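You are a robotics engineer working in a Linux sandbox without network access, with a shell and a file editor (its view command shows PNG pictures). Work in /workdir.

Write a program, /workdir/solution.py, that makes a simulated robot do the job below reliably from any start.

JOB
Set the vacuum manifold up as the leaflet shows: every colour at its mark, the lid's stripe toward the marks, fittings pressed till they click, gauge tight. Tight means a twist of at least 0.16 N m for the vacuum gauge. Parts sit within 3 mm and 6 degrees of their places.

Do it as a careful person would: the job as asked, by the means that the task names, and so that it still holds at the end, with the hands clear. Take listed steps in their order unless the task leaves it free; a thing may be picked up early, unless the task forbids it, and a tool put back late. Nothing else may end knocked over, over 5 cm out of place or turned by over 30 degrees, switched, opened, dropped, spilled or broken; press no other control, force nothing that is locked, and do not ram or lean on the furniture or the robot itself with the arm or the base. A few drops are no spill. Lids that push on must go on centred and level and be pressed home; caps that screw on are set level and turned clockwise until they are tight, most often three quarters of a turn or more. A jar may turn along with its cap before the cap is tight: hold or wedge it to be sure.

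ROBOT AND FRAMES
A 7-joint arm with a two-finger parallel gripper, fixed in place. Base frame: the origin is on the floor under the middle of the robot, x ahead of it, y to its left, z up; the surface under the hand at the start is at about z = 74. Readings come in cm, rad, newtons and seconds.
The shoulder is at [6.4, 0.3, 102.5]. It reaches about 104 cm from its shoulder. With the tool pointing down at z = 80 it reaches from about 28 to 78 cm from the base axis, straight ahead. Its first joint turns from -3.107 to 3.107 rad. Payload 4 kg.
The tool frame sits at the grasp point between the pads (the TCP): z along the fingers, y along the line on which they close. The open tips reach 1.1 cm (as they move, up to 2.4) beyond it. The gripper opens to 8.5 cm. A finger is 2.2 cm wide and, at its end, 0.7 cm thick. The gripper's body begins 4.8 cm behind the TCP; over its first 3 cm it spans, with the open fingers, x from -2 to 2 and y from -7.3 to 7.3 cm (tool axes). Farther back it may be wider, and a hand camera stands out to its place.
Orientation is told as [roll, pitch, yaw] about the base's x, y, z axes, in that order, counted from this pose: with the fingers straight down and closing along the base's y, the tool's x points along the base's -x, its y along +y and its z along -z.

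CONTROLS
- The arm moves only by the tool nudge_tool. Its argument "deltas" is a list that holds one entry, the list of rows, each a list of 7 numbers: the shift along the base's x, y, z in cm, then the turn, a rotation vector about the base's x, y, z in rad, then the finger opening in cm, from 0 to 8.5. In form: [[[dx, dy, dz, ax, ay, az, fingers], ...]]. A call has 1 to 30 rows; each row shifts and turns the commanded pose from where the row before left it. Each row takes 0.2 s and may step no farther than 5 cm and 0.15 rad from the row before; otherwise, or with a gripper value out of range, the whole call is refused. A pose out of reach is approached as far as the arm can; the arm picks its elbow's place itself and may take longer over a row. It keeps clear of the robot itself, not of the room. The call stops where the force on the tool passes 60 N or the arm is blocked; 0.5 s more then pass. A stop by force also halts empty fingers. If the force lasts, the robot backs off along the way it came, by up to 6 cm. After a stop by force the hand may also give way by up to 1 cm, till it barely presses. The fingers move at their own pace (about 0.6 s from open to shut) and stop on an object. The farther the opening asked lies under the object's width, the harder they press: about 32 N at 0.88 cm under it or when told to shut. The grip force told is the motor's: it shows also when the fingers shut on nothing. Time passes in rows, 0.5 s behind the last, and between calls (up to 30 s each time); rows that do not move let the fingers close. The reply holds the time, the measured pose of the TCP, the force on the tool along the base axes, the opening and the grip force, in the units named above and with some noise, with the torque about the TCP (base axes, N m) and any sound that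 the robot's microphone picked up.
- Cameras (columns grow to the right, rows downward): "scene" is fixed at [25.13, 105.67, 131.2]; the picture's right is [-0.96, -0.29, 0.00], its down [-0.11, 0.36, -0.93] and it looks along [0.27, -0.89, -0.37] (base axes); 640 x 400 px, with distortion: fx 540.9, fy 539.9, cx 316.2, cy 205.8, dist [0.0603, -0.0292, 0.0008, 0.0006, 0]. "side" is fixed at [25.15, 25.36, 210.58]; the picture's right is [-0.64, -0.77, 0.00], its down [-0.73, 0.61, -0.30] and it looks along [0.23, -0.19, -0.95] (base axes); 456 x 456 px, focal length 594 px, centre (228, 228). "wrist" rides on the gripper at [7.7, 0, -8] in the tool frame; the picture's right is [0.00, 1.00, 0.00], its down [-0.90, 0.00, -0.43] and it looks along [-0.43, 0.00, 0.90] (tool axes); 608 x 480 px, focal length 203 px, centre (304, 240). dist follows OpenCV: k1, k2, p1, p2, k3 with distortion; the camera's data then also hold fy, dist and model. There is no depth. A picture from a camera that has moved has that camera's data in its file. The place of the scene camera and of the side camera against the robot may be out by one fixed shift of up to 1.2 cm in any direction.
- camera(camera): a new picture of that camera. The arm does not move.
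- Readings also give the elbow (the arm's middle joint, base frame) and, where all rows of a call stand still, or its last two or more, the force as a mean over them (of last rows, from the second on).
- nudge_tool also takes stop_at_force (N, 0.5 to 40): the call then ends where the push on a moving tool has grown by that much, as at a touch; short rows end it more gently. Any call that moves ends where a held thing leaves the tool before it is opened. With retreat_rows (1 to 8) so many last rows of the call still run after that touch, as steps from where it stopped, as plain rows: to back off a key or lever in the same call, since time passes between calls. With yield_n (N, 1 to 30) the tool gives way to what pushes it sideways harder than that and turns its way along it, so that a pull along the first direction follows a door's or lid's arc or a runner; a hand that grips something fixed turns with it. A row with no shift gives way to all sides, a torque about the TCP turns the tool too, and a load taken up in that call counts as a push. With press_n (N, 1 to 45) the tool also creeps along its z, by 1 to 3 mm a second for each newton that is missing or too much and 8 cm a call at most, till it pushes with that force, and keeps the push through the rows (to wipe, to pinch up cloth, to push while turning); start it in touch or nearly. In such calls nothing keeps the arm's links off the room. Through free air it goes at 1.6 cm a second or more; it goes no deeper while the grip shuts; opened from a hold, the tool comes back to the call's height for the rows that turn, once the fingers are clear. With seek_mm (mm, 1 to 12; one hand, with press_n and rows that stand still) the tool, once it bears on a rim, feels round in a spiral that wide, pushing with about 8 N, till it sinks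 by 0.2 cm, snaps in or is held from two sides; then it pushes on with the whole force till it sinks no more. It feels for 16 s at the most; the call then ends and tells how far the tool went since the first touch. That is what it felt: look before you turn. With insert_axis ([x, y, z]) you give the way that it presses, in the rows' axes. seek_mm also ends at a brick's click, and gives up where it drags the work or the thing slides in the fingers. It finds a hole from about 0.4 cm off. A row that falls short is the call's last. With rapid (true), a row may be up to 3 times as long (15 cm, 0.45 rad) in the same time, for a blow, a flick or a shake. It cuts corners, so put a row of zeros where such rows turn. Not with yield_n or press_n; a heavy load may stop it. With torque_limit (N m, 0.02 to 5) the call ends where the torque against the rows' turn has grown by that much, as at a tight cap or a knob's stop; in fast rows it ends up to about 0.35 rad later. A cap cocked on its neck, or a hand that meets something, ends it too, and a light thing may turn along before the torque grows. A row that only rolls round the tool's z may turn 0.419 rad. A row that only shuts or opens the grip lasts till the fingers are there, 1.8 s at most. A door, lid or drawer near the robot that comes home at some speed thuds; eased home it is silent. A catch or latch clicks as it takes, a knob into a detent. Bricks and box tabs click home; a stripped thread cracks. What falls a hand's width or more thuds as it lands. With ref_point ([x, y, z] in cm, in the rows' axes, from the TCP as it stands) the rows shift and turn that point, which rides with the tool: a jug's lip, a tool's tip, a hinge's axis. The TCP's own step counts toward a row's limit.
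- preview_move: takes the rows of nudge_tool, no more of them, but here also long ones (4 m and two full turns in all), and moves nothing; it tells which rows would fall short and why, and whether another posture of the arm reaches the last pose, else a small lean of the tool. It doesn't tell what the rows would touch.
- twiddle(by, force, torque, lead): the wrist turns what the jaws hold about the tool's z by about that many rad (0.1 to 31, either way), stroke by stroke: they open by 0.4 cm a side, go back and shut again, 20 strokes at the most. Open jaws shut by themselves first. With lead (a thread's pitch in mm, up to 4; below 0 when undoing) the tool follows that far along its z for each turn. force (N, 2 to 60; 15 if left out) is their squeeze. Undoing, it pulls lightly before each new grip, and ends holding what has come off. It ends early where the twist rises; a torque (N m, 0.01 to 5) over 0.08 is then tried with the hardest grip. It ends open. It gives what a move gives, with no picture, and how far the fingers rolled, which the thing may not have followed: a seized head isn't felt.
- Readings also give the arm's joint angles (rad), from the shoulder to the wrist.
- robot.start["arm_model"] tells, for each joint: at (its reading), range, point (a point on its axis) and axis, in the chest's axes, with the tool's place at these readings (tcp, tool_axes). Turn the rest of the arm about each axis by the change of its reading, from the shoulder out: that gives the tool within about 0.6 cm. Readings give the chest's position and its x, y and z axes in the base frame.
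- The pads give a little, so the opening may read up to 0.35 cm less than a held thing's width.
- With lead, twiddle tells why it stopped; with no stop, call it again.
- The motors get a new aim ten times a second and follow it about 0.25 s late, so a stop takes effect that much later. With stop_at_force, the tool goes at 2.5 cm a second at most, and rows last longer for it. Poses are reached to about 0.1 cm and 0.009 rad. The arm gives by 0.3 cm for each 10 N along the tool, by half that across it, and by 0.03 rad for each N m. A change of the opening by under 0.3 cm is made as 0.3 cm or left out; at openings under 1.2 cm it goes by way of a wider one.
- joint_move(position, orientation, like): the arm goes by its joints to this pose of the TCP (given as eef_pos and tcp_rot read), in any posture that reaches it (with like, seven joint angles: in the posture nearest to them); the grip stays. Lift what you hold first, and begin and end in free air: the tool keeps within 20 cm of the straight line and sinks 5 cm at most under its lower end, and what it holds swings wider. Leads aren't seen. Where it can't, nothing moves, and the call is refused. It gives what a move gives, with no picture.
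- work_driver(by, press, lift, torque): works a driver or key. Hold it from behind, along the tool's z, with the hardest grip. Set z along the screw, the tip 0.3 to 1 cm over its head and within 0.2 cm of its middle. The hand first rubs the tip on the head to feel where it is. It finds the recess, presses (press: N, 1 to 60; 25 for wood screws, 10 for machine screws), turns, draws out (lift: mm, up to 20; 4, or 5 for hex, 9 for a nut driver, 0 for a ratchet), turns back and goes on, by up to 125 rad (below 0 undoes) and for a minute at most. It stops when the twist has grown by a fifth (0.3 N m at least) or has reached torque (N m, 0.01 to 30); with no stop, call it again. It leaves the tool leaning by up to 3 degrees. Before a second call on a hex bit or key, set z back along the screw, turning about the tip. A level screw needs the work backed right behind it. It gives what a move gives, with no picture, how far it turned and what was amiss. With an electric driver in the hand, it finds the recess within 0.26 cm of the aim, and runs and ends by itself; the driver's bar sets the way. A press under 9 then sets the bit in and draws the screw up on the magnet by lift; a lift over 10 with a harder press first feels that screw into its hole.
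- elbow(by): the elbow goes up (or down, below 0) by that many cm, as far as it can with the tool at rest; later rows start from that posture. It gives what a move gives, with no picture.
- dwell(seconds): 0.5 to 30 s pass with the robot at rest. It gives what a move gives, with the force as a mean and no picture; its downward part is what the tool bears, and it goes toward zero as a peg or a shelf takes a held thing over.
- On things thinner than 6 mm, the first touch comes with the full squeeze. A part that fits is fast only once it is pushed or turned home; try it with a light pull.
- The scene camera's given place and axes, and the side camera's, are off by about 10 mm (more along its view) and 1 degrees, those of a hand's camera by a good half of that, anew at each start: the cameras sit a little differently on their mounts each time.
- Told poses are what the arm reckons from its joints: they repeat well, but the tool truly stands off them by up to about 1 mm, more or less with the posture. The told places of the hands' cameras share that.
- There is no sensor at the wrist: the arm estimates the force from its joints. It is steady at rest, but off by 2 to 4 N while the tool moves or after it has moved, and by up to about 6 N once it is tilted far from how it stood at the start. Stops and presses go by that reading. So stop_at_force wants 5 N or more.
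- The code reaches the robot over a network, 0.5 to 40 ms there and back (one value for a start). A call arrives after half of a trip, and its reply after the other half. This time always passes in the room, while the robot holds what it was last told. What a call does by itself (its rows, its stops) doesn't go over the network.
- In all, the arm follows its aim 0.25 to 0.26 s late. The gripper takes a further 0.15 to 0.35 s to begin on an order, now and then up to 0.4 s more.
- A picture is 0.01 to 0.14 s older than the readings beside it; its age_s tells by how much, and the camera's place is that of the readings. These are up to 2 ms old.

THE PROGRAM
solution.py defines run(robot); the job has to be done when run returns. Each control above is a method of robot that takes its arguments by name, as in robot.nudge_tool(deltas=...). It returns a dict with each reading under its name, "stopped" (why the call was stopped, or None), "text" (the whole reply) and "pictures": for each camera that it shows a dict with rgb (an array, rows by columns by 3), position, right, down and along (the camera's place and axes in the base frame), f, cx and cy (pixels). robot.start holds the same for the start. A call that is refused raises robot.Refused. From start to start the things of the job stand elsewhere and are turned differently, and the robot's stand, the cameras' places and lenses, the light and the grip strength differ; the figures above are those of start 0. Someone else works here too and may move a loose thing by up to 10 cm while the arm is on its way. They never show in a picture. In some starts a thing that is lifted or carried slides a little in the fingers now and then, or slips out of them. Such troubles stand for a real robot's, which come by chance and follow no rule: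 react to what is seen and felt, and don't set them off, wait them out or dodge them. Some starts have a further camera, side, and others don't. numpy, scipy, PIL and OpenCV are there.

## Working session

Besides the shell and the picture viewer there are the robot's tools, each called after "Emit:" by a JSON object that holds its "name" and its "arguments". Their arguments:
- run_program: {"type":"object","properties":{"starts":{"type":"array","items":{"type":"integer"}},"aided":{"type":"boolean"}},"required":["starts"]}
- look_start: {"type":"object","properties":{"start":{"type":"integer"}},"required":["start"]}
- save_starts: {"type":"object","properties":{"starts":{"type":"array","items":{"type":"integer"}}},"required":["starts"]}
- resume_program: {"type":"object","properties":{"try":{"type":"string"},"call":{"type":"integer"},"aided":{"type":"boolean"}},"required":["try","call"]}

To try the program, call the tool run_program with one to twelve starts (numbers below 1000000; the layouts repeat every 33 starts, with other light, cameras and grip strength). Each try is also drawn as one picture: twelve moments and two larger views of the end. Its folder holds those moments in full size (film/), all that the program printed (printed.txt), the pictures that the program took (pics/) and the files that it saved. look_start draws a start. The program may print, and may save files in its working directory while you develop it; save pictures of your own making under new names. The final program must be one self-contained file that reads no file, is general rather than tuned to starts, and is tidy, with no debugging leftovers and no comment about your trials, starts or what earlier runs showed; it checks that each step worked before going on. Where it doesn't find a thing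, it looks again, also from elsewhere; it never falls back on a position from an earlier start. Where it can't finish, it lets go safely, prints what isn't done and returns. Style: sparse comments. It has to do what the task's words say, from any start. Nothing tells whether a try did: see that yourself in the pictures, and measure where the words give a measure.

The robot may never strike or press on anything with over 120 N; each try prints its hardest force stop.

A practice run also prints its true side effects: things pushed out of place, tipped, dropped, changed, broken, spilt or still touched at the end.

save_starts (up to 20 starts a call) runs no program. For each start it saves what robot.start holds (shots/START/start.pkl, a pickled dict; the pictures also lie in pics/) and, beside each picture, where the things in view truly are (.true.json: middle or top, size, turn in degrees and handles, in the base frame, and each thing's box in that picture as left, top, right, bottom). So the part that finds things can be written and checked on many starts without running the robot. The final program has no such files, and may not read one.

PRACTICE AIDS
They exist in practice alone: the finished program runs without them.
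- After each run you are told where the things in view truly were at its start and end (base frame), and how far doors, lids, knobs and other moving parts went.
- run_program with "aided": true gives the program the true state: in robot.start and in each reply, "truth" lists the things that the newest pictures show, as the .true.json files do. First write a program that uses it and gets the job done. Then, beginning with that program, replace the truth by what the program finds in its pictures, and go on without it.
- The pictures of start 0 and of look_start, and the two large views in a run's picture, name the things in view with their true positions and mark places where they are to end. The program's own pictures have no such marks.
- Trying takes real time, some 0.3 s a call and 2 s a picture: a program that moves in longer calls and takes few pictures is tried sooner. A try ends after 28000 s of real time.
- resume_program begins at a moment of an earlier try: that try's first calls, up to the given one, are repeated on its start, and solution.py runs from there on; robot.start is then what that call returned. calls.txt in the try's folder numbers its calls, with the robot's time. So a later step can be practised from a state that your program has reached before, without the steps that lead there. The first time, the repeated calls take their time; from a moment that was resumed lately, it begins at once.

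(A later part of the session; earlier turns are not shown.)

View /workdir/v/a.png

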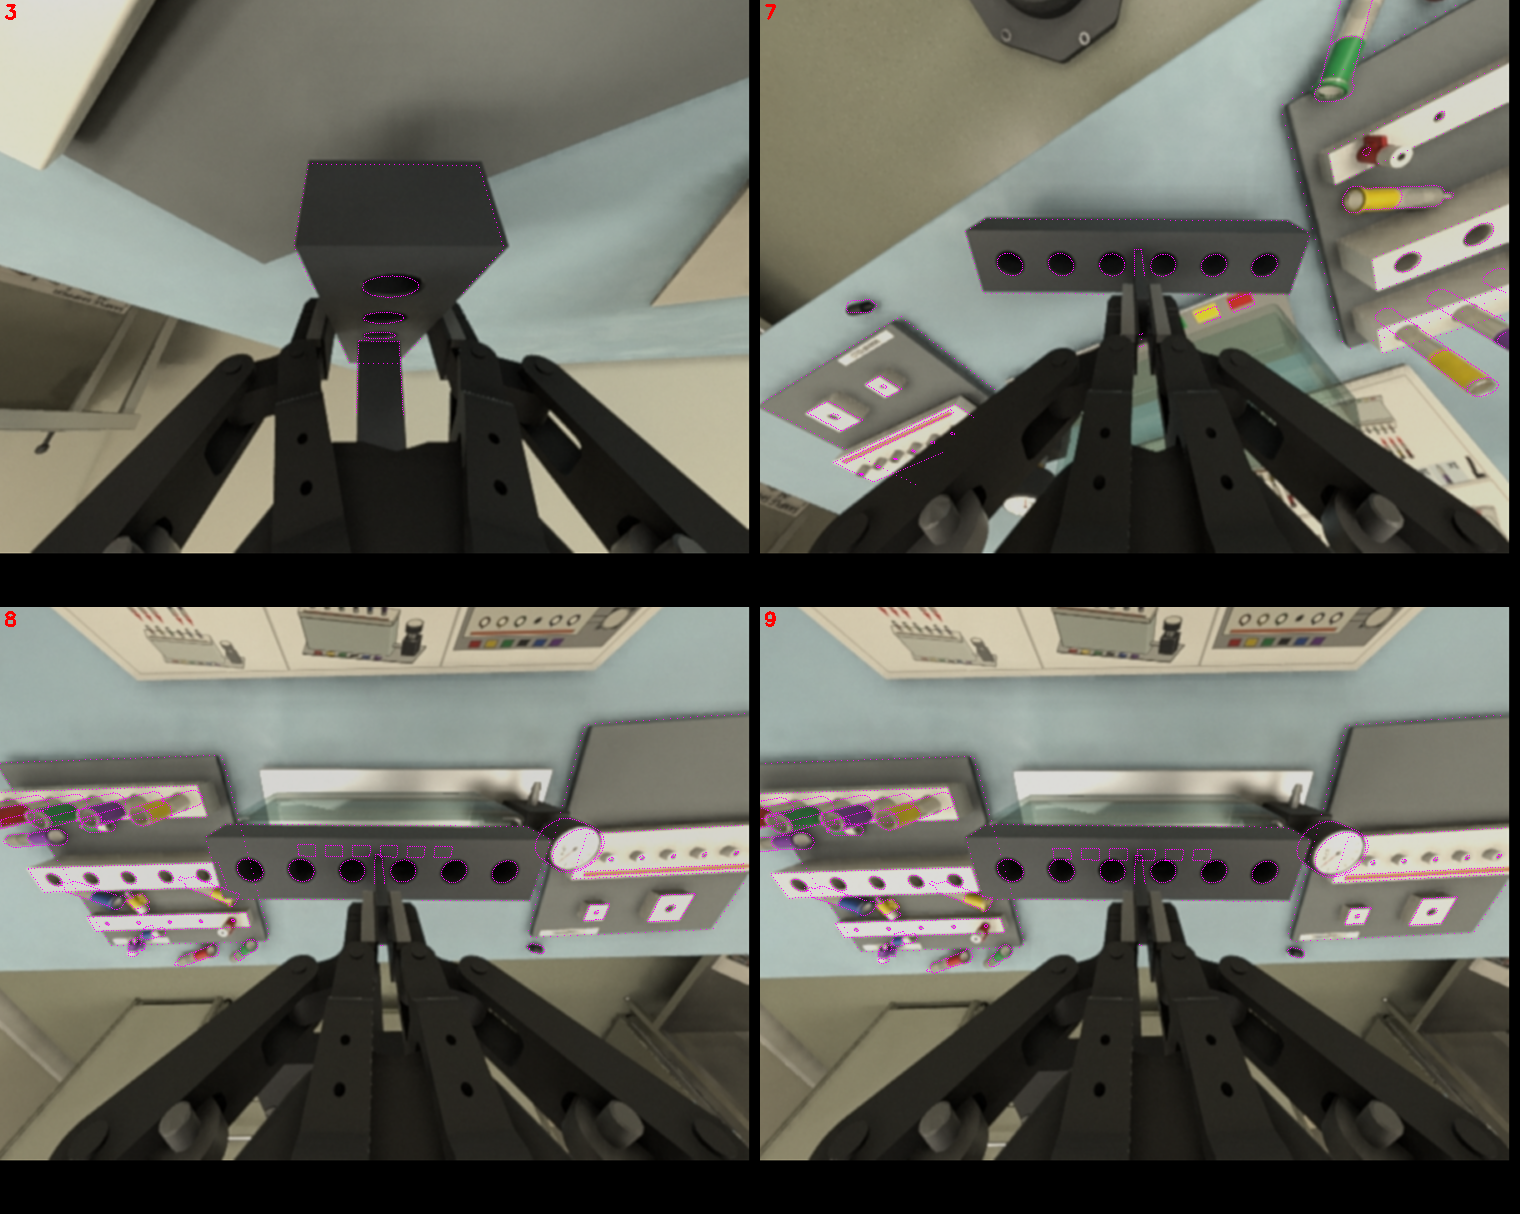

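```bash
cd /workdir && ls && wc -l src/* && cat dev/mk.sh && cat src/a_head.py src/b_const.py
```

```text
__pycache__
dev
lg.sh
mont.py
pics
pr.sh
runs
shots
solution.py
src
start0
tr.py
v
vp.py
   86 src/a_head.py
  110 src/b_const.py
  267 src/c_vision.py
  296 src/d_models.py
  163 src/e_arm.py
  303 src/f_find.py
  356 src/g_job.py
  235 src/h_steps.py
 1816 total
#!/bin/bash
# mk.sh UPTO [resume state]
cd /workdir/dev; R=None; [ -n "$2" ] && R="'$(ls /workdir/runs/$2*/state_$3.pkl)'"
(cat ../src/[a-y]_*.py; echo "UPTO=$1; RESUME=$R"; cat z_dbg.py ${RUN:-z_run.py}) > /workdir/solution.py; python3 -m py_compile /workdir/solution.py
"""Sets up the vacuum manifold: gauge, rack, tubes, lid, stopcocks and plug, filter columns."""
from copy import copy
from functools import lru_cache
from itertools import combinations, islice, product

import cv2
import numpy as np
from scipy.ndimage import maximum_filter
from scipy.optimize import least_squares
from scipy.spatial import ConvexHull
from scipy.spatial.transform import Rotation

PI = np.pi
X, Y, Z = np.eye(3)
DOWN = np.diag([-1.0, 1.0, -1.0])
deg = np.radians


def unit(v):
    v = np.asarray(v, float)
    return v / np.linalg.norm(v)


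def turn(w):
    return cv2.Rodrigues(np.asarray(w, float))[0]


def rotvec(R):
    return Rotation.from_matrix(R).as_rotvec()


def wrap(a):
    return (a + PI) % (2 * PI) - PI


def heading(v):
    return np.arctan2(v[1], v[0])


def level(angle):
    return np.array([np.cos(angle), np.sin(angle), 0.0])


def between(a, b):
    return np.arccos(np.clip(unit(a) @ unit(b), -1, 1))


def align(a, b):
    """The shortest rotation that takes direction a to direction b."""
    c = np.cross(a, b)
    n = np.linalg.norm(c)
    return turn(c / n * between(a, b)) if n > 1e-9 else np.eye(3)


class Pose:
    def __init__(self, p=(0, 0, 0), R=np.eye(3)):
        self.p, self.R = np.array(p, float), np.array(R, float)

    def __call__(self, points):
        return np.asarray(points, float) @ self.R.T + self.p

    def __mul__(self, other):
        return Pose(self(other.p), self.R @ other.R)

    def __add__(self, shift):
        return Pose(self.p + shift, self.R)

    def inv(self):
        return Pose(-self.p @ self.R, self.R.T)

    def moved(self, twist):
        """Shifted by twist[:3] and turned about its origin by twist[3:], both in the outer axes."""
        return Pose(self.p + twist[:3], turn(twist[3:]) @ self.R)

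    def twist_to(self, other):
        return np.r_[other.p - self.p, rotvec(other.R @ self.R.T)]

    @property
    def yaw(self):
        return heading(self.R[:, 0])


def flat(p, yaw=0.0):
    return Pose(p, turn(Z * yaw))


# ---------------------------------------------------------------- the hand (tool frame, cm)

TABLE = 74.0
GIVE = 0.2  # floors count as this much lower, so that a finger may come nearer to them than to other things


def ring(radius, z, x=0.0, y=0.0, n=20):
    a = np.arange(n) * 2 * PI / n
    radius *= 1 + (PI / n) ** 2 / 3
    return np.c_[x + radius * np.cos(a), y + radius * np.sin(a), np.full(n, z)]


def corners(lo, hi):
    return np.unique([[x, y, z] for x in (lo[0], hi[0]) for y in (lo[1], hi[1]) for z in (lo[2], hi[2])], axis=0)


def lattice(*axes):
    return np.stack(np.meshgrid(*axes, indexing="ij"), -1)


def finger_tip(opening):
    return np.sqrt(5.749 ** 2 - (opening / 2 - 0.57) ** 2) - 3.3


def finger_solids(opening):
    """Convex pieces that cover the fingers and the palm."""
    w, tip = opening / 2, finger_tip(opening)
    half = [corners((-1.1, w, tip - 3.75), (1.1, w + 0.7, tip)),
            corners((-0.75, w + 0.7, tip - 3.75), (0.75, w + 1.33, tip - 0.55)),
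            np.r_[corners((-1.4, w + 0.2, tip - 4.9), (1.4, w + 1.6, tip - 3.6)), corners((-1.4, w + 2.0, tip - 5.7), (1.4, w + 3.1, tip - 4.5))],
            np.r_[corners((-1.95, w + 0.1, tip - 5.0), (1.95, w + 1.4, tip - 3.85)), corners((-1.95, 0.7, -8.3), (1.95, 1.9, -7.2))],
            np.r_[corners((-1.2, w + 1.9, tip - 5.7), (1.2, w + 3.2, tip - 4.5)), corners((-1.2, 3.0, -9.0), (1.2, w / 2 + 5.2, -7.0))]]
    palm = np.r_[corners((-1.9, -1.9, -4.8), (1.9, 1.9, -4.8)), corners((-3.2, -4.0, -9), (3.2, 4.0, -7.8))]
    return half + [solid * (1, -1, 1) for solid in half] + [palm]


WRIST_SOLIDS = [np.r_[ring(4.0, -8.5, n=12), ring(4.6, -15, n=12), ring(4.6, -35, n=12)],
                corners((6.0, -2.2, -11.5), (10.2, 2.2, -7.0)), corners((3, -1.5, -13), (9, 1.5, -10)),
                corners((3, -4.8, -17.5), (8.3, 4.8, -13.7)), corners((-5.7, -2, -14.2), (-3, 2, -10.8))]


def skin(solid, spacing):
    """Points spread over the surface of a convex solid."""
    points = []
    for a, b, c in solid[ConvexHull(solid).simplices]:
        n = int(max(np.linalg.norm(b - a), np.linalg.norm(c - a), np.linalg.norm(c - b)) / spacing * 2) + 1
        i, j = np.nonzero(np.add.outer(np.arange(n + 1), np.arange(n + 1)) <= n)
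        points.append(a + np.outer(i / n, b - a) + np.outer(j / n, c - a))
    points = np.concatenate([solid] + points)
    return np.r_[solid, points[np.unique(np.round(points / spacing), axis=0, return_index=True)[1]]]


@lru_cache(None)
def hand_points(opening):
    """Points on the finger ends, and points on the rest of the hand."""
    solids = finger_solids(opening)
    ends = [solids[k] for k in (0, 1, 5, 6)]
    rest = [solids[k] for k in (2, 3, 4, 7, 8, 9, 10)] + WRIST_SOLIDS
    return np.concatenate([skin(s, 0.4) for s in ends]), np.concatenate([skin(s, 1.0 if s[:, 2].min() > -12 else 1.8) for s in rest])


class Box:
    def __init__(self, pose, lo, hi):
        self.pose, self.half = pose * Pose(np.add(lo, hi) / 2), np.abs(np.subtract(hi, lo)) / 2
        reach = np.abs(self.pose.R) @ self.half
        self.lo, self.hi = self.pose.p - reach, self.pose.p + reach

    def outside(self, local):
        return np.abs(local) - self.half

    def distance(self, points):
        d = self.outside((points - self.pose.p) @ self.pose.R)
        return np.linalg.norm(np.maximum(d, 0), axis=-1) + np.minimum(d.max(-1), 0)

    def hides(self, points, eye):
        o = (eye - self.pose.p) @ self.pose.R
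        d = (points - eye) @ self.pose.R + 1e-9
        a, b = (-self.half - o) / d, (self.half - o) / d
        near, far = np.minimum(a, b).max(-1), np.maximum(a, b).min(-1)
        return (near < far) & (near < 0.985) & (far > 0)


class Rod(Box):
    def __init__(self, pose, z0, z1, radius):
        super().__init__(pose, (-radius, -radius, z0), (radius, radius, z1))

    def outside(self, local):
        return np.stack([np.hypot(local[..., 0], local[..., 1]), np.abs(local[..., 2])], -1) - self.half[1:]


class Obstacles:
    def __init__(self, solids, floor=TABLE - GIVE):
        self.solids, self.floor = solids, floor
        self.lo, self.hi = (np.reshape([getattr(s, end) for s in solids], (-1, 3)) for end in ("lo", "hi"))

    def gap(self, points, cap=1.5):
        """How far the points keep from the table and the solids, up to the cap."""
        gap = min(cap, points[:, 2].min() - self.floor)
        for k in np.nonzero(((self.lo < points.max(0) + cap) & (self.hi > points.min(0) - cap)).all(1))[0]:
            near = points[points[:, 2] < self.hi[k, 2] + cap]
            near = near[((near > self.lo[k] - cap) & (near < self.hi[k] + cap)).all(1)]
            if len(near):
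                gap = min(gap, self.solids[k].distance(near).min())
        return gap

    def hand_gap(self, pose, opening, cap=1.5):
        ends, rest = hand_points(round(opening, 1))
        return min(self.gap(pose(ends), cap), self.gap(pose(rest), cap + 0.25) - 0.25)
```

```bash
cd /workdir && cat src/c_vision.py
```

```text
# ---------------------------------------------------------------- pictures and model fitting

TABLE_RGB = np.array([0.62, 0.68, 0.66], np.float32)
HUES = {"red": (5, 13), "orange": (24, 11), "brass": (40, 16), "yellow": (51, 15), "green": (128, 24), "blue": (217, 17), "purple": (274, 24)}
MOUNT = Pose((7.7, 0, -8), Rotation.from_matrix([[0, -0.9029, -0.4299], [1, 0, 0], [0, -0.4299, 0.9029]]).as_matrix())


def ramp(x, lo, hi):
    return np.clip((x - lo) / (hi - lo), 0, 1)


class Lens:
    """What is learnt about the wrist camera: where it sits on the tool, and the table's colour in it."""

    def __init__(self):
        self.mount, self.table, self.gain = MOUNT, None, 1.0

    def learn_colour(self, view):
        x, y = np.meshgrid(np.arange(45.0, 85), np.arange(-50.0, 60))
        uv, depth = view.project(np.c_[x.ravel(), y.ravel(), np.full(x.size, TABLE)])
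        c = look_up(view.raw, uv[(depth > 0) & view.open_at(uv)])
        c = c[c.mean(1) > 0.4 * np.percentile(c.mean(1), 90)]
        c = c[c[:, 2] / c[:, 0] > np.median(c[:, 2] / c[:, 0])]
        chroma = c / c[:, 1:2]
        centre = np.median(chroma, 0)
        for _ in range(5):
            centre = np.median(chroma[np.abs(chroma - centre).max(1) < 0.04], 0)
        self.table = centre.astype(np.float32)

    def balance(self, raw):
        rgb = raw * (TABLE_RGB / TABLE_RGB[1] / self.table)
        c = cv2.resize(rgb, None, fx=0.25, fy=0.25, interpolation=cv2.INTER_AREA).reshape(-1, 3)
        c = c[c[:, 1] > 0.3]
        table = np.abs(c / c[:, 1:2] - TABLE_RGB / TABLE_RGB[1]).max(1) < 0.03
        if table.sum() > 300:
            self.gain = float(TABLE_RGB[1] / np.median(c[table, 1]))
        return rgb * self.gain


def look_up(image, uv):
    uv = np.asarray(uv, np.float32)
    n = uv.size // 2
    grid = np.resize(uv.reshape(-1, 2), (n // 1024 + 1, 1024, 2)) if n else np.zeros((1, 1024, 2), np.float32)
    out = cv2.remap(image, grid, None, cv2.INTER_LINEAR, borderMode=cv2.BORDER_REPLICATE)
    return out.reshape(-1, *image.shape[2:])[:n].reshape(uv.shape[:-1] + image.shape[2:])


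class View:
    def __init__(self, picture, opening, lens):
        told = Pose(picture["position"], Rotation.from_matrix(np.c_[picture["right"], picture["down"], picture["along"]]).as_matrix())
        self.tool, self.lens, self.opening = told * MOUNT.inv(), lens, opening
        self.raw = np.asarray(picture["rgb"], np.float32) / 255
        self.f, self.centre = picture["f"], np.array([picture["cx"], picture["cy"]]) - 0.5
        self.maps, self.blockers = {}, []
        self.draw_gripper()
        if lens.table is None:
            lens.learn_colour(self)
        self.rgb = cv2.GaussianBlur(lens.balance(self.raw), (0, 0), 0.6)
        self.hsv = cv2.cvtColor(self.rgb, cv2.COLOR_RGB2HSV)

    @property
    def eye(self):
        return self.tool * self.lens.mount

    def project(self, points, eye=None):
        eye = eye or self.eye
        q = (np.asarray(points, float) - eye.p) @ eye.R
        return q[..., :2] / np.maximum(q[..., 2:], 0.2) * self.f + self.centre, q[..., 2]

    def rays(self, uv):
        uv = np.asarray(uv, float)
        return np.concatenate([(uv - self.centre) / self.f, np.ones(uv.shape[:-1] + (1,))], -1) @ self.eye.R.T

    def on_plane(self, uv, z):
        ray, o = self.rays(uv), self.eye.p
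        return o + ray * (z - o[2]) / np.minimum(ray[..., 2:], -0.02)

    def draw_gripper(self):
        mask = np.ones(self.raw.shape[:2], np.uint8)
        for solid in finger_solids(self.opening):
            uv = self.project(self.tool(solid))[0]
            cv2.fillConvexPoly(mask, cv2.convexHull(np.clip(uv, -3000, 3000).astype(np.int32)), 0)
        mask = cv2.erode(mask, np.ones((5, 5), np.uint8))
        mask[:3], mask[-3:], mask[:, :3], mask[:, -3:] = 0, 0, 0, 0
        self.free = mask.astype(np.float32)

    def open_at(self, uv):
        return look_up(self.free, uv) > 0.5

    def sees(self, points, blockers=()):
        uv, depth = self.project(points)
        ok = (depth > 1) & self.open_at(uv)
        for box in blockers:
            ok &= ~box.hides(points, self.eye.p)
        return ok

    def share(self, kind):
        """How well each pixel matches a kind of surface, from 0 to 1."""
        if kind not in self.maps:
            h, s, v = cv2.split(self.hsv)
            if kind in HUES:
                hue, width = HUES[kind]
                off = np.abs((h - hue + 180) % 360 - 180)
                floor = {"yellow": 0.33, "orange": 0.33, "brass": 0.42}.get(kind, 0.24)
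                m = ramp(off, width + 5, width - 3) * ramp(s, floor, floor + 0.2) * ramp(v, 0.08, 0.16)
            elif kind == "pale":
                warm = ramp((self.rgb[..., 0] - self.rgb[..., 2]) / (v + 0.05), -0.01, 0.05)
                m = np.maximum(warm * ramp(v, 0.46, 0.6), ramp(v, 0.73, 0.79)) * ramp(s, 0.42, 0.3)
            elif kind == "table":
                off = np.abs(self.rgb / (self.rgb[..., 1:2] + 0.01) - TABLE_RGB / TABLE_RGB[1]).max(2)
                m = ramp(off, 0.11, 0.06) * ramp(v, 0.3, 0.4) * ramp(v, 0.86, 0.8)
            elif kind == "grey":
                m = ramp(v, 0.24, 0.3) * ramp(v, 0.6, 0.53) * ramp(s, 0.18, 0.12) * (1 - self.share("table"))
            elif kind == "dark":
                m = ramp(v, 0.34, 0.22) * ramp(s * v, 0.14, 0.08)
            else:
                m = np.ones_like(v)
            self.maps[kind] = m.astype(np.float32)
        return self.maps[kind]


class Shape:
    """A convex piece of a model: a solid, or a patch on one that shows from the side its normal points to."""

    def __init__(self, points, kind, normal=None, on=None, weight=1.0):
        self.points, self.kind, self.normal, self.on, self.weight = np.array(points, float), kind, normal, on, weight
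        self.centre = self.points.mean(0)


def drum(kind, z0, z1, r0, r1=None, x=0.0, **more):
    return Shape(np.r_[ring(r0, z0, x), ring(r1 or r0, z1, x)], kind, **more)


def outline(model, pose, view, spacing=2.0, blockers=()):
    """Points on the visible edges of a model, with their picture normals and the shape each belongs to."""
    eye = view.eye
    local = pose.inv()(eye.p)
    drawn = []
    for k, shape in enumerate(model):
        if shape.normal is not None and unit(local - shape.centre) @ shape.normal < 0.12:
            continue
        uv, depth = view.project(pose(shape.points), eye)
        if depth.min() < 1:
            continue
        order = cv2.convexHull(uv.astype(np.float32), returnPoints=False).ravel()
        if len(order) < 3:
            continue
        a = uv[order]
        side = np.roll(a, -1, 0) - a
        length = np.linalg.norm(side, axis=1) + 1e-9
        normal = np.c_[side[:, 1], -side[:, 0]] / length[:, None]
        base = shape if shape.on is None else model[shape.on]
        far = np.linalg.norm(base.centre - local) - (shape.on is not None) * 1e-3 * (k + 1)
        drawn.append((far, k, order, a, normal, length, depth[order]))
    out = []
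    for far, k, order, a, normal, length, depth in drawn:
        shape = model[k]
        if shape.weight == 0:
            continue
        ends = np.cumsum(length)
        n = int(np.clip(ends[-1] / spacing, 8, 140))
        s = (np.arange(n) + 0.5) * ends[-1] / n
        i = np.searchsorted(ends, s)
        j = (i + 1) % len(a)
        t = 1 - (ends[i] - s) / length[i]
        uv = a[i] + (a[j] - a[i]) * t[:, None]
        t = (t * depth[i] / (t * depth[i] + (1 - t) * depth[j]))[:, None]
        points = shape.points[order[i]] * (1 - t) + shape.points[order[j]] * t
        keep = np.ones(n, bool)
        for far2, k2, _, a2, normal2, _, _ in drawn:
            if k2 != k and (far2 < far or model[k2].kind == shape.kind):
                if model[k2].on == k or shape.on == k2:
                    continue
                reach = ((uv + 0.5 * normal[i]) @ normal2.T - (a2 * normal2).sum(1)).max(1)
                keep &= reach > (1.0 if far2 < far else 0.0)
        out.append((points[keep], uv[keep], normal[i][keep], np.full(keep.sum(), k)))
    if not out:
        return np.zeros((0, 3)), np.zeros((0, 2)), np.zeros((0, 2)), np.zeros(0, int)
    out = [np.concatenate(column) for column in zip(*out)]
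    keep = view.sees(pose(out[0]), blockers)
    return tuple(column[keep] for column in out)


def find_edges(model, view, uv, normal, owner, reach):
    """For each outline point, the offset along its normal to the best edge, and that edge's strength."""
    steps = np.arange(-reach - 2, reach + 2.01, 0.5)
    line = uv[:, None] + steps[None, :, None] * normal[:, None]
    rgb = look_up(view.rgb, line)
    slope = rgb[:, 2:] - rgb[:, :-2]
    size = np.linalg.norm(slope, axis=2) / (0.25 + (rgb[:, 2:] + rgb[:, :-2]).mean(2) / 2)
    size = size[:, 3:-3]
    rise = (rgb[:, 8:] - rgb[:, :-8]).mean(2)
    match = np.ones_like(size)
    kinds = np.array([shape.kind for shape in model])[owner]
    for kind in set(kinds):
        rows = kinds == kind
        if kind in ("darker", "lighter"):
            match[rows] = rise[rows] * (1 if kind == "darker" else -1) > 0
        elif kind != "any":
            share = look_up(view.share(kind), line[rows])
            inner, outer = share[:, :-8], share[:, 8:]
            match[rows] = inner * (1 - outer * (1.0 if kind in HUES else 0.6))
            if kind == "dark":
                match[rows] *= rise[rows] > 0
            elif kind == "pale":
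                match[rows] = 0.35 + 0.65 * match[rows]
    steps = steps[4:-4]
    peak = np.zeros(size.shape, bool)
    peak[:, 1:-1] = (size[:, 1:-1] >= size[:, :-2]) & (size[:, 1:-1] > size[:, 2:])
    strength = np.tanh(size / 0.12) * match * peak
    best = np.argmax((strength + 0.1 * size * (strength > 0.2)) * np.exp(-0.5 * (steps / reach) ** 2), 1).clip(1, len(steps) - 2)
    rows = np.arange(len(uv))
    a, b, c = size[rows, best - 1], size[rows, best], size[rows, best + 1]
    return steps[best] + 0.5 * np.clip(0.5 * (a - c) / np.minimum(a - 2 * b + c, -1e-6), -1, 1), strength[rows, best]


class Fit:
    """A model's pose, the share of its outline that lies on picture edges, and how much outline was seen."""

    def __init__(self, pose, score, count, spread=None):
        self.pose, self.score, self.count, self.spread = pose, score, count, spread


def fit(model, place, sigma, views, reaches=(4, 3, 2, 1.5), blockers=(), start=None, spacing=2.0):
    """Fits the parameters x of place(x) -> Pose, each held near 0 by its sigma, to the edges in the views."""
    sigma = np.array(sigma, float)
    x = np.zeros(len(sigma)) if start is None else np.array(start, float)
    weights = np.array([shape.weight for shape in model])
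    for reach in reaches:
        pose = place(x)
        shifted = [place(x + d * 1e-4) for d in np.eye(len(x))]
        J, offset, strength, weight = [], [], [], []
        for view in views:
            points, uv, normal, owner = outline(model, pose, view, spacing, blockers)
            if not len(uv):
                continue
            o, s = find_edges(model, view, uv, normal, owner, reach)
            eye = view.eye
            base = view.project(pose(points), eye)[0]
            J.append(np.stack([((view.project(q(points), eye)[0] - base) * normal).sum(1) * 1e4 for q in shifted], 1))
            offset.append(o), strength.append(s), weight.append(weights[owner])
        if not J:
            return Fit(pose, 0.0, 0)
        J, offset, strength, weight = (np.concatenate(c) for c in (J, offset, strength, weight))
        step = np.zeros(len(x))
        for scale in (reach, reach / 2, reach / 3):
            w = weight * strength / (1 + ((offset - J @ step) / scale) ** 2) ** 2 * 0.5
            H = J.T @ (J * w[:, None]) + np.diag(sigma ** -2)
            step = np.linalg.solve(H, J.T @ (w * offset) - x / sigma ** 2)
        x = x + step
    near = np.exp(-0.5 * ((offset - J @ step) / 0.8) ** 2)
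    result = Fit(place(x), float((weight * strength * near).sum() / weight.sum()), len(offset), np.sqrt(np.diag(np.linalg.inv(H))))
    result.x = x
    return result


def fit_flat(model, pose, views, shift=1.0, rise=0.01, spin=0.1, **more):
    return fit(model, pose.moved, [shift, shift, rise, 1e-4, 1e-4, spin], views, **more)


def fit_free(model, pose, views, pivot, shift=0.6, tilt=0.3, spin=0.3, **more):
    """Fits all six freedoms, in the model's own axes and about its point `pivot`."""
    before, after = pose * Pose(pivot), Pose(-np.asarray(pivot, float))
    return fit(model, lambda x: before * Pose(x[:3], turn(x[3:])) * after, [shift] * 3 + [tilt, tilt, spin], views, **more)
```

```bash
cd /workdir && cat src/d_models.py
```

```text
# ---------------------------------------------------------------- the things (cm; round parts: origin at the tip, z to the top)

ORDER = ["red", "yellow", "green", "dark", "blue", "purple"]
COLOURS = [c for c in ORDER if c != "dark"]
PLACES = (np.arange(6) - 2.5) * 3.3
MARK_Y, MARK_Z, RIM_Z, GAUGE_PORT = -4.5, 0.82, 10.2, np.array([16.0, 0.0, 7.1])
LID_TOP, PORT_TOP = 1.87, 2.67
RACK_TOP, TAB_TOP = 2.55, 7.85


def patch(x, y, z, half_x, half_y, kind, **more):
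    return Shape(corners((x - half_x, y - half_y, z), (x + half_x, y + half_y, z)), kind, normal=Z, **more)


def hole(radius, x, y, z, on):
    return Shape(ring(radius, z, x, y), "darker", normal=Z, on=on)


def grid(x0, x1, y0, y1):
    return np.array([(x, y) for x in np.arange(x0, x1 + 0.01, 0.5) for y in np.arange(y0, y1 + 0.01, 0.5)])


def border(x0, x1, y0, y1):
    return np.r_[grid(x0, x0, y0, y1), grid(x1, x1, y0, y1), grid(x0, x1, y0, y0), grid(x0, x1, y1, y1)]


def samples(colour, *drums, ends=()):
    """Points on and beside drums (kind, z0, z1, radius), x toward the eye, with the surface wanted (+) or not wanted (-) there."""
    rows = [(kind, sign, point, face) for kind, sign, radius, z, face in ends for point in ring(radius, z, n=6)]
    for kind, z0, z1, r in drums:
        for z in np.linspace(z0 + 0.2, z1 - 0.2, 3 if r > 0.3 else 1):
            own = 1.0 if kind == colour else 0.6
            rows += [(kind, own, (0.8 * r, side * 0.6 * r, z), 0) for side in (-1, 1)] + [(kind, -own * 0.7, (0, side * (r + 0.3), z), 0) for side in (-1, 1)]
            rows += [(colour, -1.0, (r, 0, z), 0)] * (kind != colour)
    rows += [(colour, -1.0, (0, 0, z), 0) for z in (drums[0][1] - 0.5, drums[-1][2] + 0.5)]
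    return [(kind, *(np.array([row[i] for row in rows if row[0] == kind]) for i in (1, 2, 3))) for kind in sorted({row[0] for row in rows})]


MARKS = [patch(x, MARK_Y, MARK_Z, 1.04, 0.74, c) for x, c in zip(PLACES, ORDER)]
NUT = [patch(16.0, 0, 5.9, 1.95, 1.95, "dark"), hole(0.44, *GAUGE_PORT, on=0)]
BAR_HOLES = (np.arange(5) - 2) * 4.2
BARS = [(0.0, 1.2, 2.27), (8.0, 1.55, 4.45), (16.0, 1.55, 3.95)]
HOLDERS = [(-8.5, 6.0, 1.27, 2.25, 0.27), (-8.2, -3.0, 2.06, 2.46, 0.5)]


class Grip:
    """A way to take a thing: the tool's pose in the thing's frame, the width between the pads, and a cost."""

    def __init__(self, end, along, closing, width, cost):
        self.pose = Pose(end - finger_tip(width) * along, np.c_[np.cross(closing, along), closing, along])
        self.width, self.cost = width, cost


def round_grips(thing, lows, high, frame=Pose()):
    """Grips whose pads touch a round thing's sides from the height `low` upward."""
    up = (thing.pose * frame).R[2]
    standing = abs(up[2]) > 0.9
    rolls = [(a, 0) for a in range(0, 360, 15)] if standing else [(np.degrees(heading(up)) + a, abs(a) / 30) for a in (0, -15, 15, -30, 30)]
    grips = []
    for (roll, roll_cost), slant, (rank, low) in product(rolls, deg([0.01, 8, 16, 25, 35, 45, 53, 60, 68, 78, 89]), enumerate(lows)):
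        out, sin, cos = level(deg(roll)), np.sin(slant), np.cos(slant)
        along, across = -cos * Z - sin * out, sin * Z - cos * out
        if along @ up > -0.35:
            continue
        best = max(0.8, (1.1 + min(high - low, 1.5) / 2 * sin) * cos)
        for depth in [best] + [d for d in (thing.radius - 0.13, thing.radius - 0.26) if d < best and not standing]:
            corner = low + min(depth * sin / cos, (2.2 - depth * cos) / sin)
            touch = min(corner + depth * cos / sin, high) - low
            cost = roll_cost + 0.15 * rank + 2 * max(0, 0.5 - depth) + max(0, 1 - touch) + slant + 0.5 * max(0, 0.6 + along @ up)
            for side in (1, -1) if touch > 0.72 else ():
                end = corner * Z - depth * out - 1.1 * across
                grips.append(Grip(frame(end), frame.R @ along, frame.R @ np.cross(along, across) * side, thing.width, cost + 0.5 * sin * (side < 0)))
    ledges = thing.ledges()

    def clear(grip):
        x, y, z = grip.pose.inv()(ledges).T
        return not np.any((abs(x) < 1.12) & (abs(y) > grip.width / 2 + 0.05) & (z < finger_tip(grip.width) + 0.02))

    return [grip for grip in grips if clear(grip)]


def lengthwise_grips(thing):
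    up = thing.pose.R[2]
    grips = []
    for roll, offset, depth, side in product((0, -20, 20, -40, 40), (0, -0.4, 0.4, -0.7, 0.7), (0.15, 0.3), (1, -1)) if abs(up[2]) < 0.7 else ():
        along = -level(heading(up) + deg(roll))
        end = thing.length / 2 * Z + min(thing.radius - depth, 0.8) * along + offset * np.cross(Z, along)
        grips.append(Grip(end, along, Z * side, thing.length, 1.2 + abs(roll) / 60 + abs(offset) + depth))
    return grips


def flat_grips(normal, width, points, own=()):
    """Grips on two flat faces, with the pads' ends a little below the points."""
    grips = []
    for point, lean, side in product(points, deg(np.arange(-63, 64, 7)), (1, -1)):
        along = turn(normal * lean) @ -Z
        end = np.array(point) + along * (1.1 - 1.1 * abs(np.sin(lean))) / np.cos(lean)
        grips.append(Grip(end, along, normal * side, width, abs(lean) + 0.15 * abs(point[0])))
    return [grip for grip in grips if not own or Obstacles(own, -99).hand_gap(grip.pose, width + 1) > 0.3]


class Thing:
    """Something on the table: its picture model, its solid body, and how it can rest."""

    length, radius, pivot, keys = 0.0, 0.0, (0, 0, 0), ()
    colour, spin, least, pitches, facing = None, 1e-4, 0.33, (90, 0, -20, 20), 180

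    def __init__(self, name):
        self.name, self.pose, self.merit, self.done = name, None, 0.0, False

    def solids(self, pose):
        return [Rod(pose, 0, 0.8, 0.2), Rod(pose, 0.8, self.length, self.radius)]

    def opaque(self, pose):
        return self.solids(pose)

    def hull(self):
        return np.concatenate([skin(shape.points, 1.0) for shape in self.model if shape.normal is None])

    def ledges(self):
        """Points that stand out from the grip zone and must stay out from between the pads."""
        return np.zeros((0, 3))

    def grips(self):
        """Ways to take a round thing across its axis, with the hand toward its top."""
        return round_grips(self, self.lows, self.high)

    def spare_grips(self):
        """Further ways to take it, good enough to lay it elsewhere."""
        lows = [self.length - self.high + 0.2] + list(np.arange(self.length - self.high + 1, self.length - 2.5, 1.2))
        over = Pose((0, 0, self.length), DOWN)
        return round_grips(self, lows, self.length - 0.9, over) + lengthwise_grips(self) + self.grips()

    @property
    def centre(self):
        return self.pose(self.pivot)

    @property
    def upright(self):
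        return self.pose.R[2, 2] > 0.93


class Stopcock(Thing):
    length, radius, pivot, spin = 3.2, 0.61, (0, 0, 1.55), 0.3
    width, lows, high = 1.15, (2.32,), 3.2
    least, pitches = 0.45, (90, -90, 0, -30, 30)

    def __init__(self, colour):
        super().__init__(colour + " stopcock")
        self.colour, self.keys = colour, [(colour, self.pivot)]
        self.model = [drum("pale", 0, 0.8, 0.2), drum(colour, 0.8, 2.25, 0.61), drum("pale", 2.25, 3.2, 0.575),
                      Shape(corners((0.5, -0.1, 0.92), (1.17, 0.1, 2.25)), colour)]
        self.samples = samples(colour, ("pale", 0.2, 0.8, 0.2), (colour, 0.8, 2.25, 0.6), ("pale", 2.25, 3.2, 0.57))

    def solids(self, pose):
        return super().solids(pose) + [Box(pose, (0, -0.1, 0.9), (1.2, 0.1, 2.25))]

    def ledges(self):
        return lattice([0.8, 1.17], [0], [0.95, 1.4, 1.85, 2.25]).reshape(-1, 3)


class Column(Thing):
    length, radius, pivot, least = 7.0, 0.76, (0, 0, 4.5), 0.42
    width, lows, high = 1.5, (3.4, 4.2, 2.6, 4.9, 1.8), 6.8

    def __init__(self, colour):
        super().__init__(colour + " column")
        self.colour, self.keys = colour, [(colour, (0, 0, 5.6))]
        self.model = [drum("pale", 0, 0.8, 0.2), drum("pale", 0.8, 1.28, 0.32, 0.73), drum("pale", 1.28, 4.32, 0.74),
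                      drum(colour, 4.32, 6.47, 0.75), drum(colour, 6.8, 7.0, 0.92)]
        self.samples = samples(colour, ("pale", 0.2, 0.8, 0.2), ("pale", 1.2, 4.3, 0.74), (colour, 4.3, 6.9, 0.75))

    def solids(self, pose):
        return super().solids(pose) + [Rod(pose, 6.75, 7.0, 0.93)]

    def ledges(self):
        return ring(0.92, 6.8)


class Tube(Thing):
    length, radius, pivot, least = 7.6, 0.78, (0, 0, 5.5), 0.28
    width, lows, high = 1.56, (6.3, 5.5, 4.5), 7.6

    def __init__(self, colour):
        super().__init__(colour + " tube")
        self.colour, self.keys = colour, [(colour, (0, 0, 6.2))]
        self.model = [drum("any", 0.3, 5.08, 0.77, weight=0.3), drum(colour, 5.08, 7.37, 0.78), drum("any", 7.37, 7.6, 0.77, weight=0.5)]
        self.samples = samples(colour, ("pale", 0.3, 5.08, 0.77), (colour, 5.08, 7.37, 0.78))

    def solids(self, pose):
        return [Rod(pose, 0, self.length, self.radius)]


class Plug(Thing):
    length, radius, pivot, colour, least = 2.4, 0.6, (0, 0, 1.6), "dark", 0.45
    width, lows, high = 1.2, (1.35, 1.6), 2.4
    keys, pitches, samples = [("dark", pivot)], Stopcock.pitches, samples("dark", ("dark", 0.2, 0.8, 0.2), ("dark", 0.8, 2.4, 0.6))
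    model = [drum("dark", 0, 0.8, 0.2), drum("dark", 0.8, 2.4, 0.6)]


class Gauge(Thing):
    length, radius, pivot, least = 3.9, 2.05, (0, 0, 2.85), 0.42
    width, lows, high = 4.15, (2.0, 2.6), 3.9
    keys, pitches = [("pale", (0, 0, 3.9)), ("brass", (0, 0, 0.9)), ("dark", pivot)], (90, -90, -65, -40, 0, 42)
    model = [drum("dark", 1.8, 3.9, 2.02), Shape(ring(1.84, 3.9), "lighter", normal=Z, on=0), drum("brass", 0, 1.8, 0.39, 0.5, weight=0.7)]
    samples = samples("dark", ("dark", 1.8, 3.9, 2.02), ends=[("pale", 2, 1.3, 3.9, 1), ("pale", -1.5, 2.2, 3.8, 1), ("dark", 1, 1.5, 1.8, 2), ("brass", 1, 0.2, 0.3, 2)])

    def solids(self, pose):
        return [Rod(pose, 0, 1.8, 0.45), Rod(pose, 1.8, self.length, self.radius)]


class Rack(Thing):
    pivot, spin, least = (0, 0, 1.5), 0.2, 0.25
    model = [Shape(corners((-10.52, -2.25, 0), (10.52, 2.25, RACK_TOP)), "dark"),
             Shape(corners((-0.205, -1.16, RACK_TOP), (0.205, 1.16, TAB_TOP)), "darker", on=0)] + [hole(0.81, x, 0, RACK_TOP, on=0) for x in PLACES]
    probes = [("dark", 3.3, 0.5, grid(-10, 10, -1.5, 1.5)), ("dark", 3.3, 0.7, np.c_[PLACES, np.zeros(6)]), ("dark", 3.3, -1, border(-12.5, 12.5, -4.5, 4.5)),
              ("pale", 3.3, -1, grid(-10, 10, -1.5, 1.5)), ("table", 3.3, -1, grid(-10, 10, -1.5, 1.5))]
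    floor = 0.7

    def solids(self, pose):
        return [Box(pose, (-10.52, -2.25, 0), (10.52, 2.25, RACK_TOP)), Box(pose, (-0.21, -1.16, 0), (0.21, 1.16, TAB_TOP))]

    def grips(self):
        return flat_grips(X, 0.41, [(0, 0, TAB_TOP - 0.55)])

    def spare_grips(self):
        return self.grips() + flat_grips(Y, 4.5, [(x, 0, 1.55) for x in (-8, -5.5, -3, 3, 5.5, 8)], self.solids(Pose())[1:])


class Lid(Thing):
    pivot, spin = (0, 0, LID_TOP), 0.1
    model = [patch(0, 0, LID_TOP, 11.1, 2.88, "pale"), patch(0, -2.195, LID_TOP, 9.88, 0.275, "orange", on=0)] + [hole(0.22, x, 0, PORT_TOP, on=0) for x in PLACES]
    probes = [("orange", 2.9, 2, grid(-9.5, 9.5, -2.2, -2.2)), ("pale", 2.9, 1, grid(-10.5, 10.5, -1, 2)), ("pale", 2.9, -1, border(-12.5, 12.5, -4.5, 4.5))]
    floor = 1.05

    def hull(self):
        return skin(corners((-11.2, -2.9, 0), (11.2, 2.9, PORT_TOP)), 1.0)

    def solids(self, pose):
        return [Box(pose, (-11.2, -2.9, 0), (11.2, 2.9, LID_TOP))] + [Rod(pose * Pose((x, 0, 0)), 0, PORT_TOP, 0.6) for x in PLACES]

    def grips(self):
        return flat_grips(Y, 5.8, [(x, 0, 1.5) for x in (0, -2.5, 2.5, -5, 5)])

    spare_grips = grips


class PartsTray(Thing):
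    model = [Shape(corners((-4.95, -11.5, 0), (20, 11.5, 1.0)), "darker")] + [patch(x, 0, z, w, 10.56, "lighter", on=0) for x, w, z in BARS]
    model += [hole(r, x, y, z, on=0) for (x, w, z), r in zip(BARS, (0.23, 0.8)) for y in BAR_HOLES]
    probes = [("pale", z, 0.7, grid(x - 1, x + 1, -10, 10)) for x, w, z in BARS]
    probes += [("grey", 1, 0.4, grid(x - 1, x + 1, -10, 10)) for x in (-3, 4, 12)] + [("table", 0.5, 1, border(-6.5, 21.5, -13, 13))]
    floor = 0.0

    def solids(self, pose):
        return [Box(pose, (-5, -11.5, 0), (20, 11.5, 1.05 - GIVE))] + self.opaque(pose)

    def opaque(self, pose):
        return [Box(pose, (x - w, -10.6, 0), (x + w, 10.6, z)) for x, w, z in BARS]


class LidTray(Thing):
    model = [Shape(corners((-13.52, -12.52, 0), (13.52, 12.52, 1.0)), "darker")]
    model += [s for x, y, w, z, r in HOLDERS for s in (patch(x, y, z, w, w, "lighter", on=0), hole(r, x, y, z, on=0))]
    probes = [("grey", 1, 1, border(-12.5, 12.5, -11.5, 11.5)), ("table", 0.5, 1, border(-15, 15, -14, 14))]
    probes += [("pale", z, 0.2, grid(x - w + 0.3, x + w - 0.3, y - w + 0.3, y + w - 0.3)) for x, y, w, z, r in HOLDERS]
    floor = 0.0

    def solids(self, pose):
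        return [Box(pose, (-13.55, -12.55, 0), (13.55, 12.55, 1.05 - GIVE))] + self.opaque(pose)

    def opaque(self, pose):
        return [Box(pose, (x - w, y - w, 0), (x + w, y + w, z)) for x, y, w, z, r in HOLDERS]


class Leaflet(Thing):
    model, floor, facing = None, 0.0, 45
    probes = [("pale", 0.5, 1, grid(0.5, 8, -20, 20)), ("table", 0, 1, grid(-3, -0.5, -22, 22)), ("table", 0, -1, grid(0.5, 8, -20, 20)),
              ("table", 0, 0.3, np.r_[grid(0, 1.5, -25, -22), grid(0, 1.5, 22, 25)])]

    def solids(self, pose):
        return [Box(pose * Pose(R=turn(Y * deg(22))), (-0.5, -23, -1), (14, 23, 32))]


class Tank(Thing):
    model = MARKS

    def solids(self, pose):
        walls = [Box(pose, (-11.2, s * 2.5, 0), (11.2, s * 2.9, RIM_Z)) for s in (-1, 1)]
        walls += [Box(pose, (s * 10.8, -2.9, 0), (s * 11.2, 2.9, RIM_Z)) for s in (-1, 1)]
        return walls + self.opaque(pose) + [Box(pose, (11.2, -2, 0), (18, 5, 5.9))]

    def opaque(self, pose):
        return [Box(pose, (14, -2, 0), (18, 2, 5.9)), Box(pose, (15.1, -0.9, 0), (16.9, 0.9, 7.1)), Box(pose, (-12.5, -5.9, 0), (18.6, 5.2, MARK_Z))]
```

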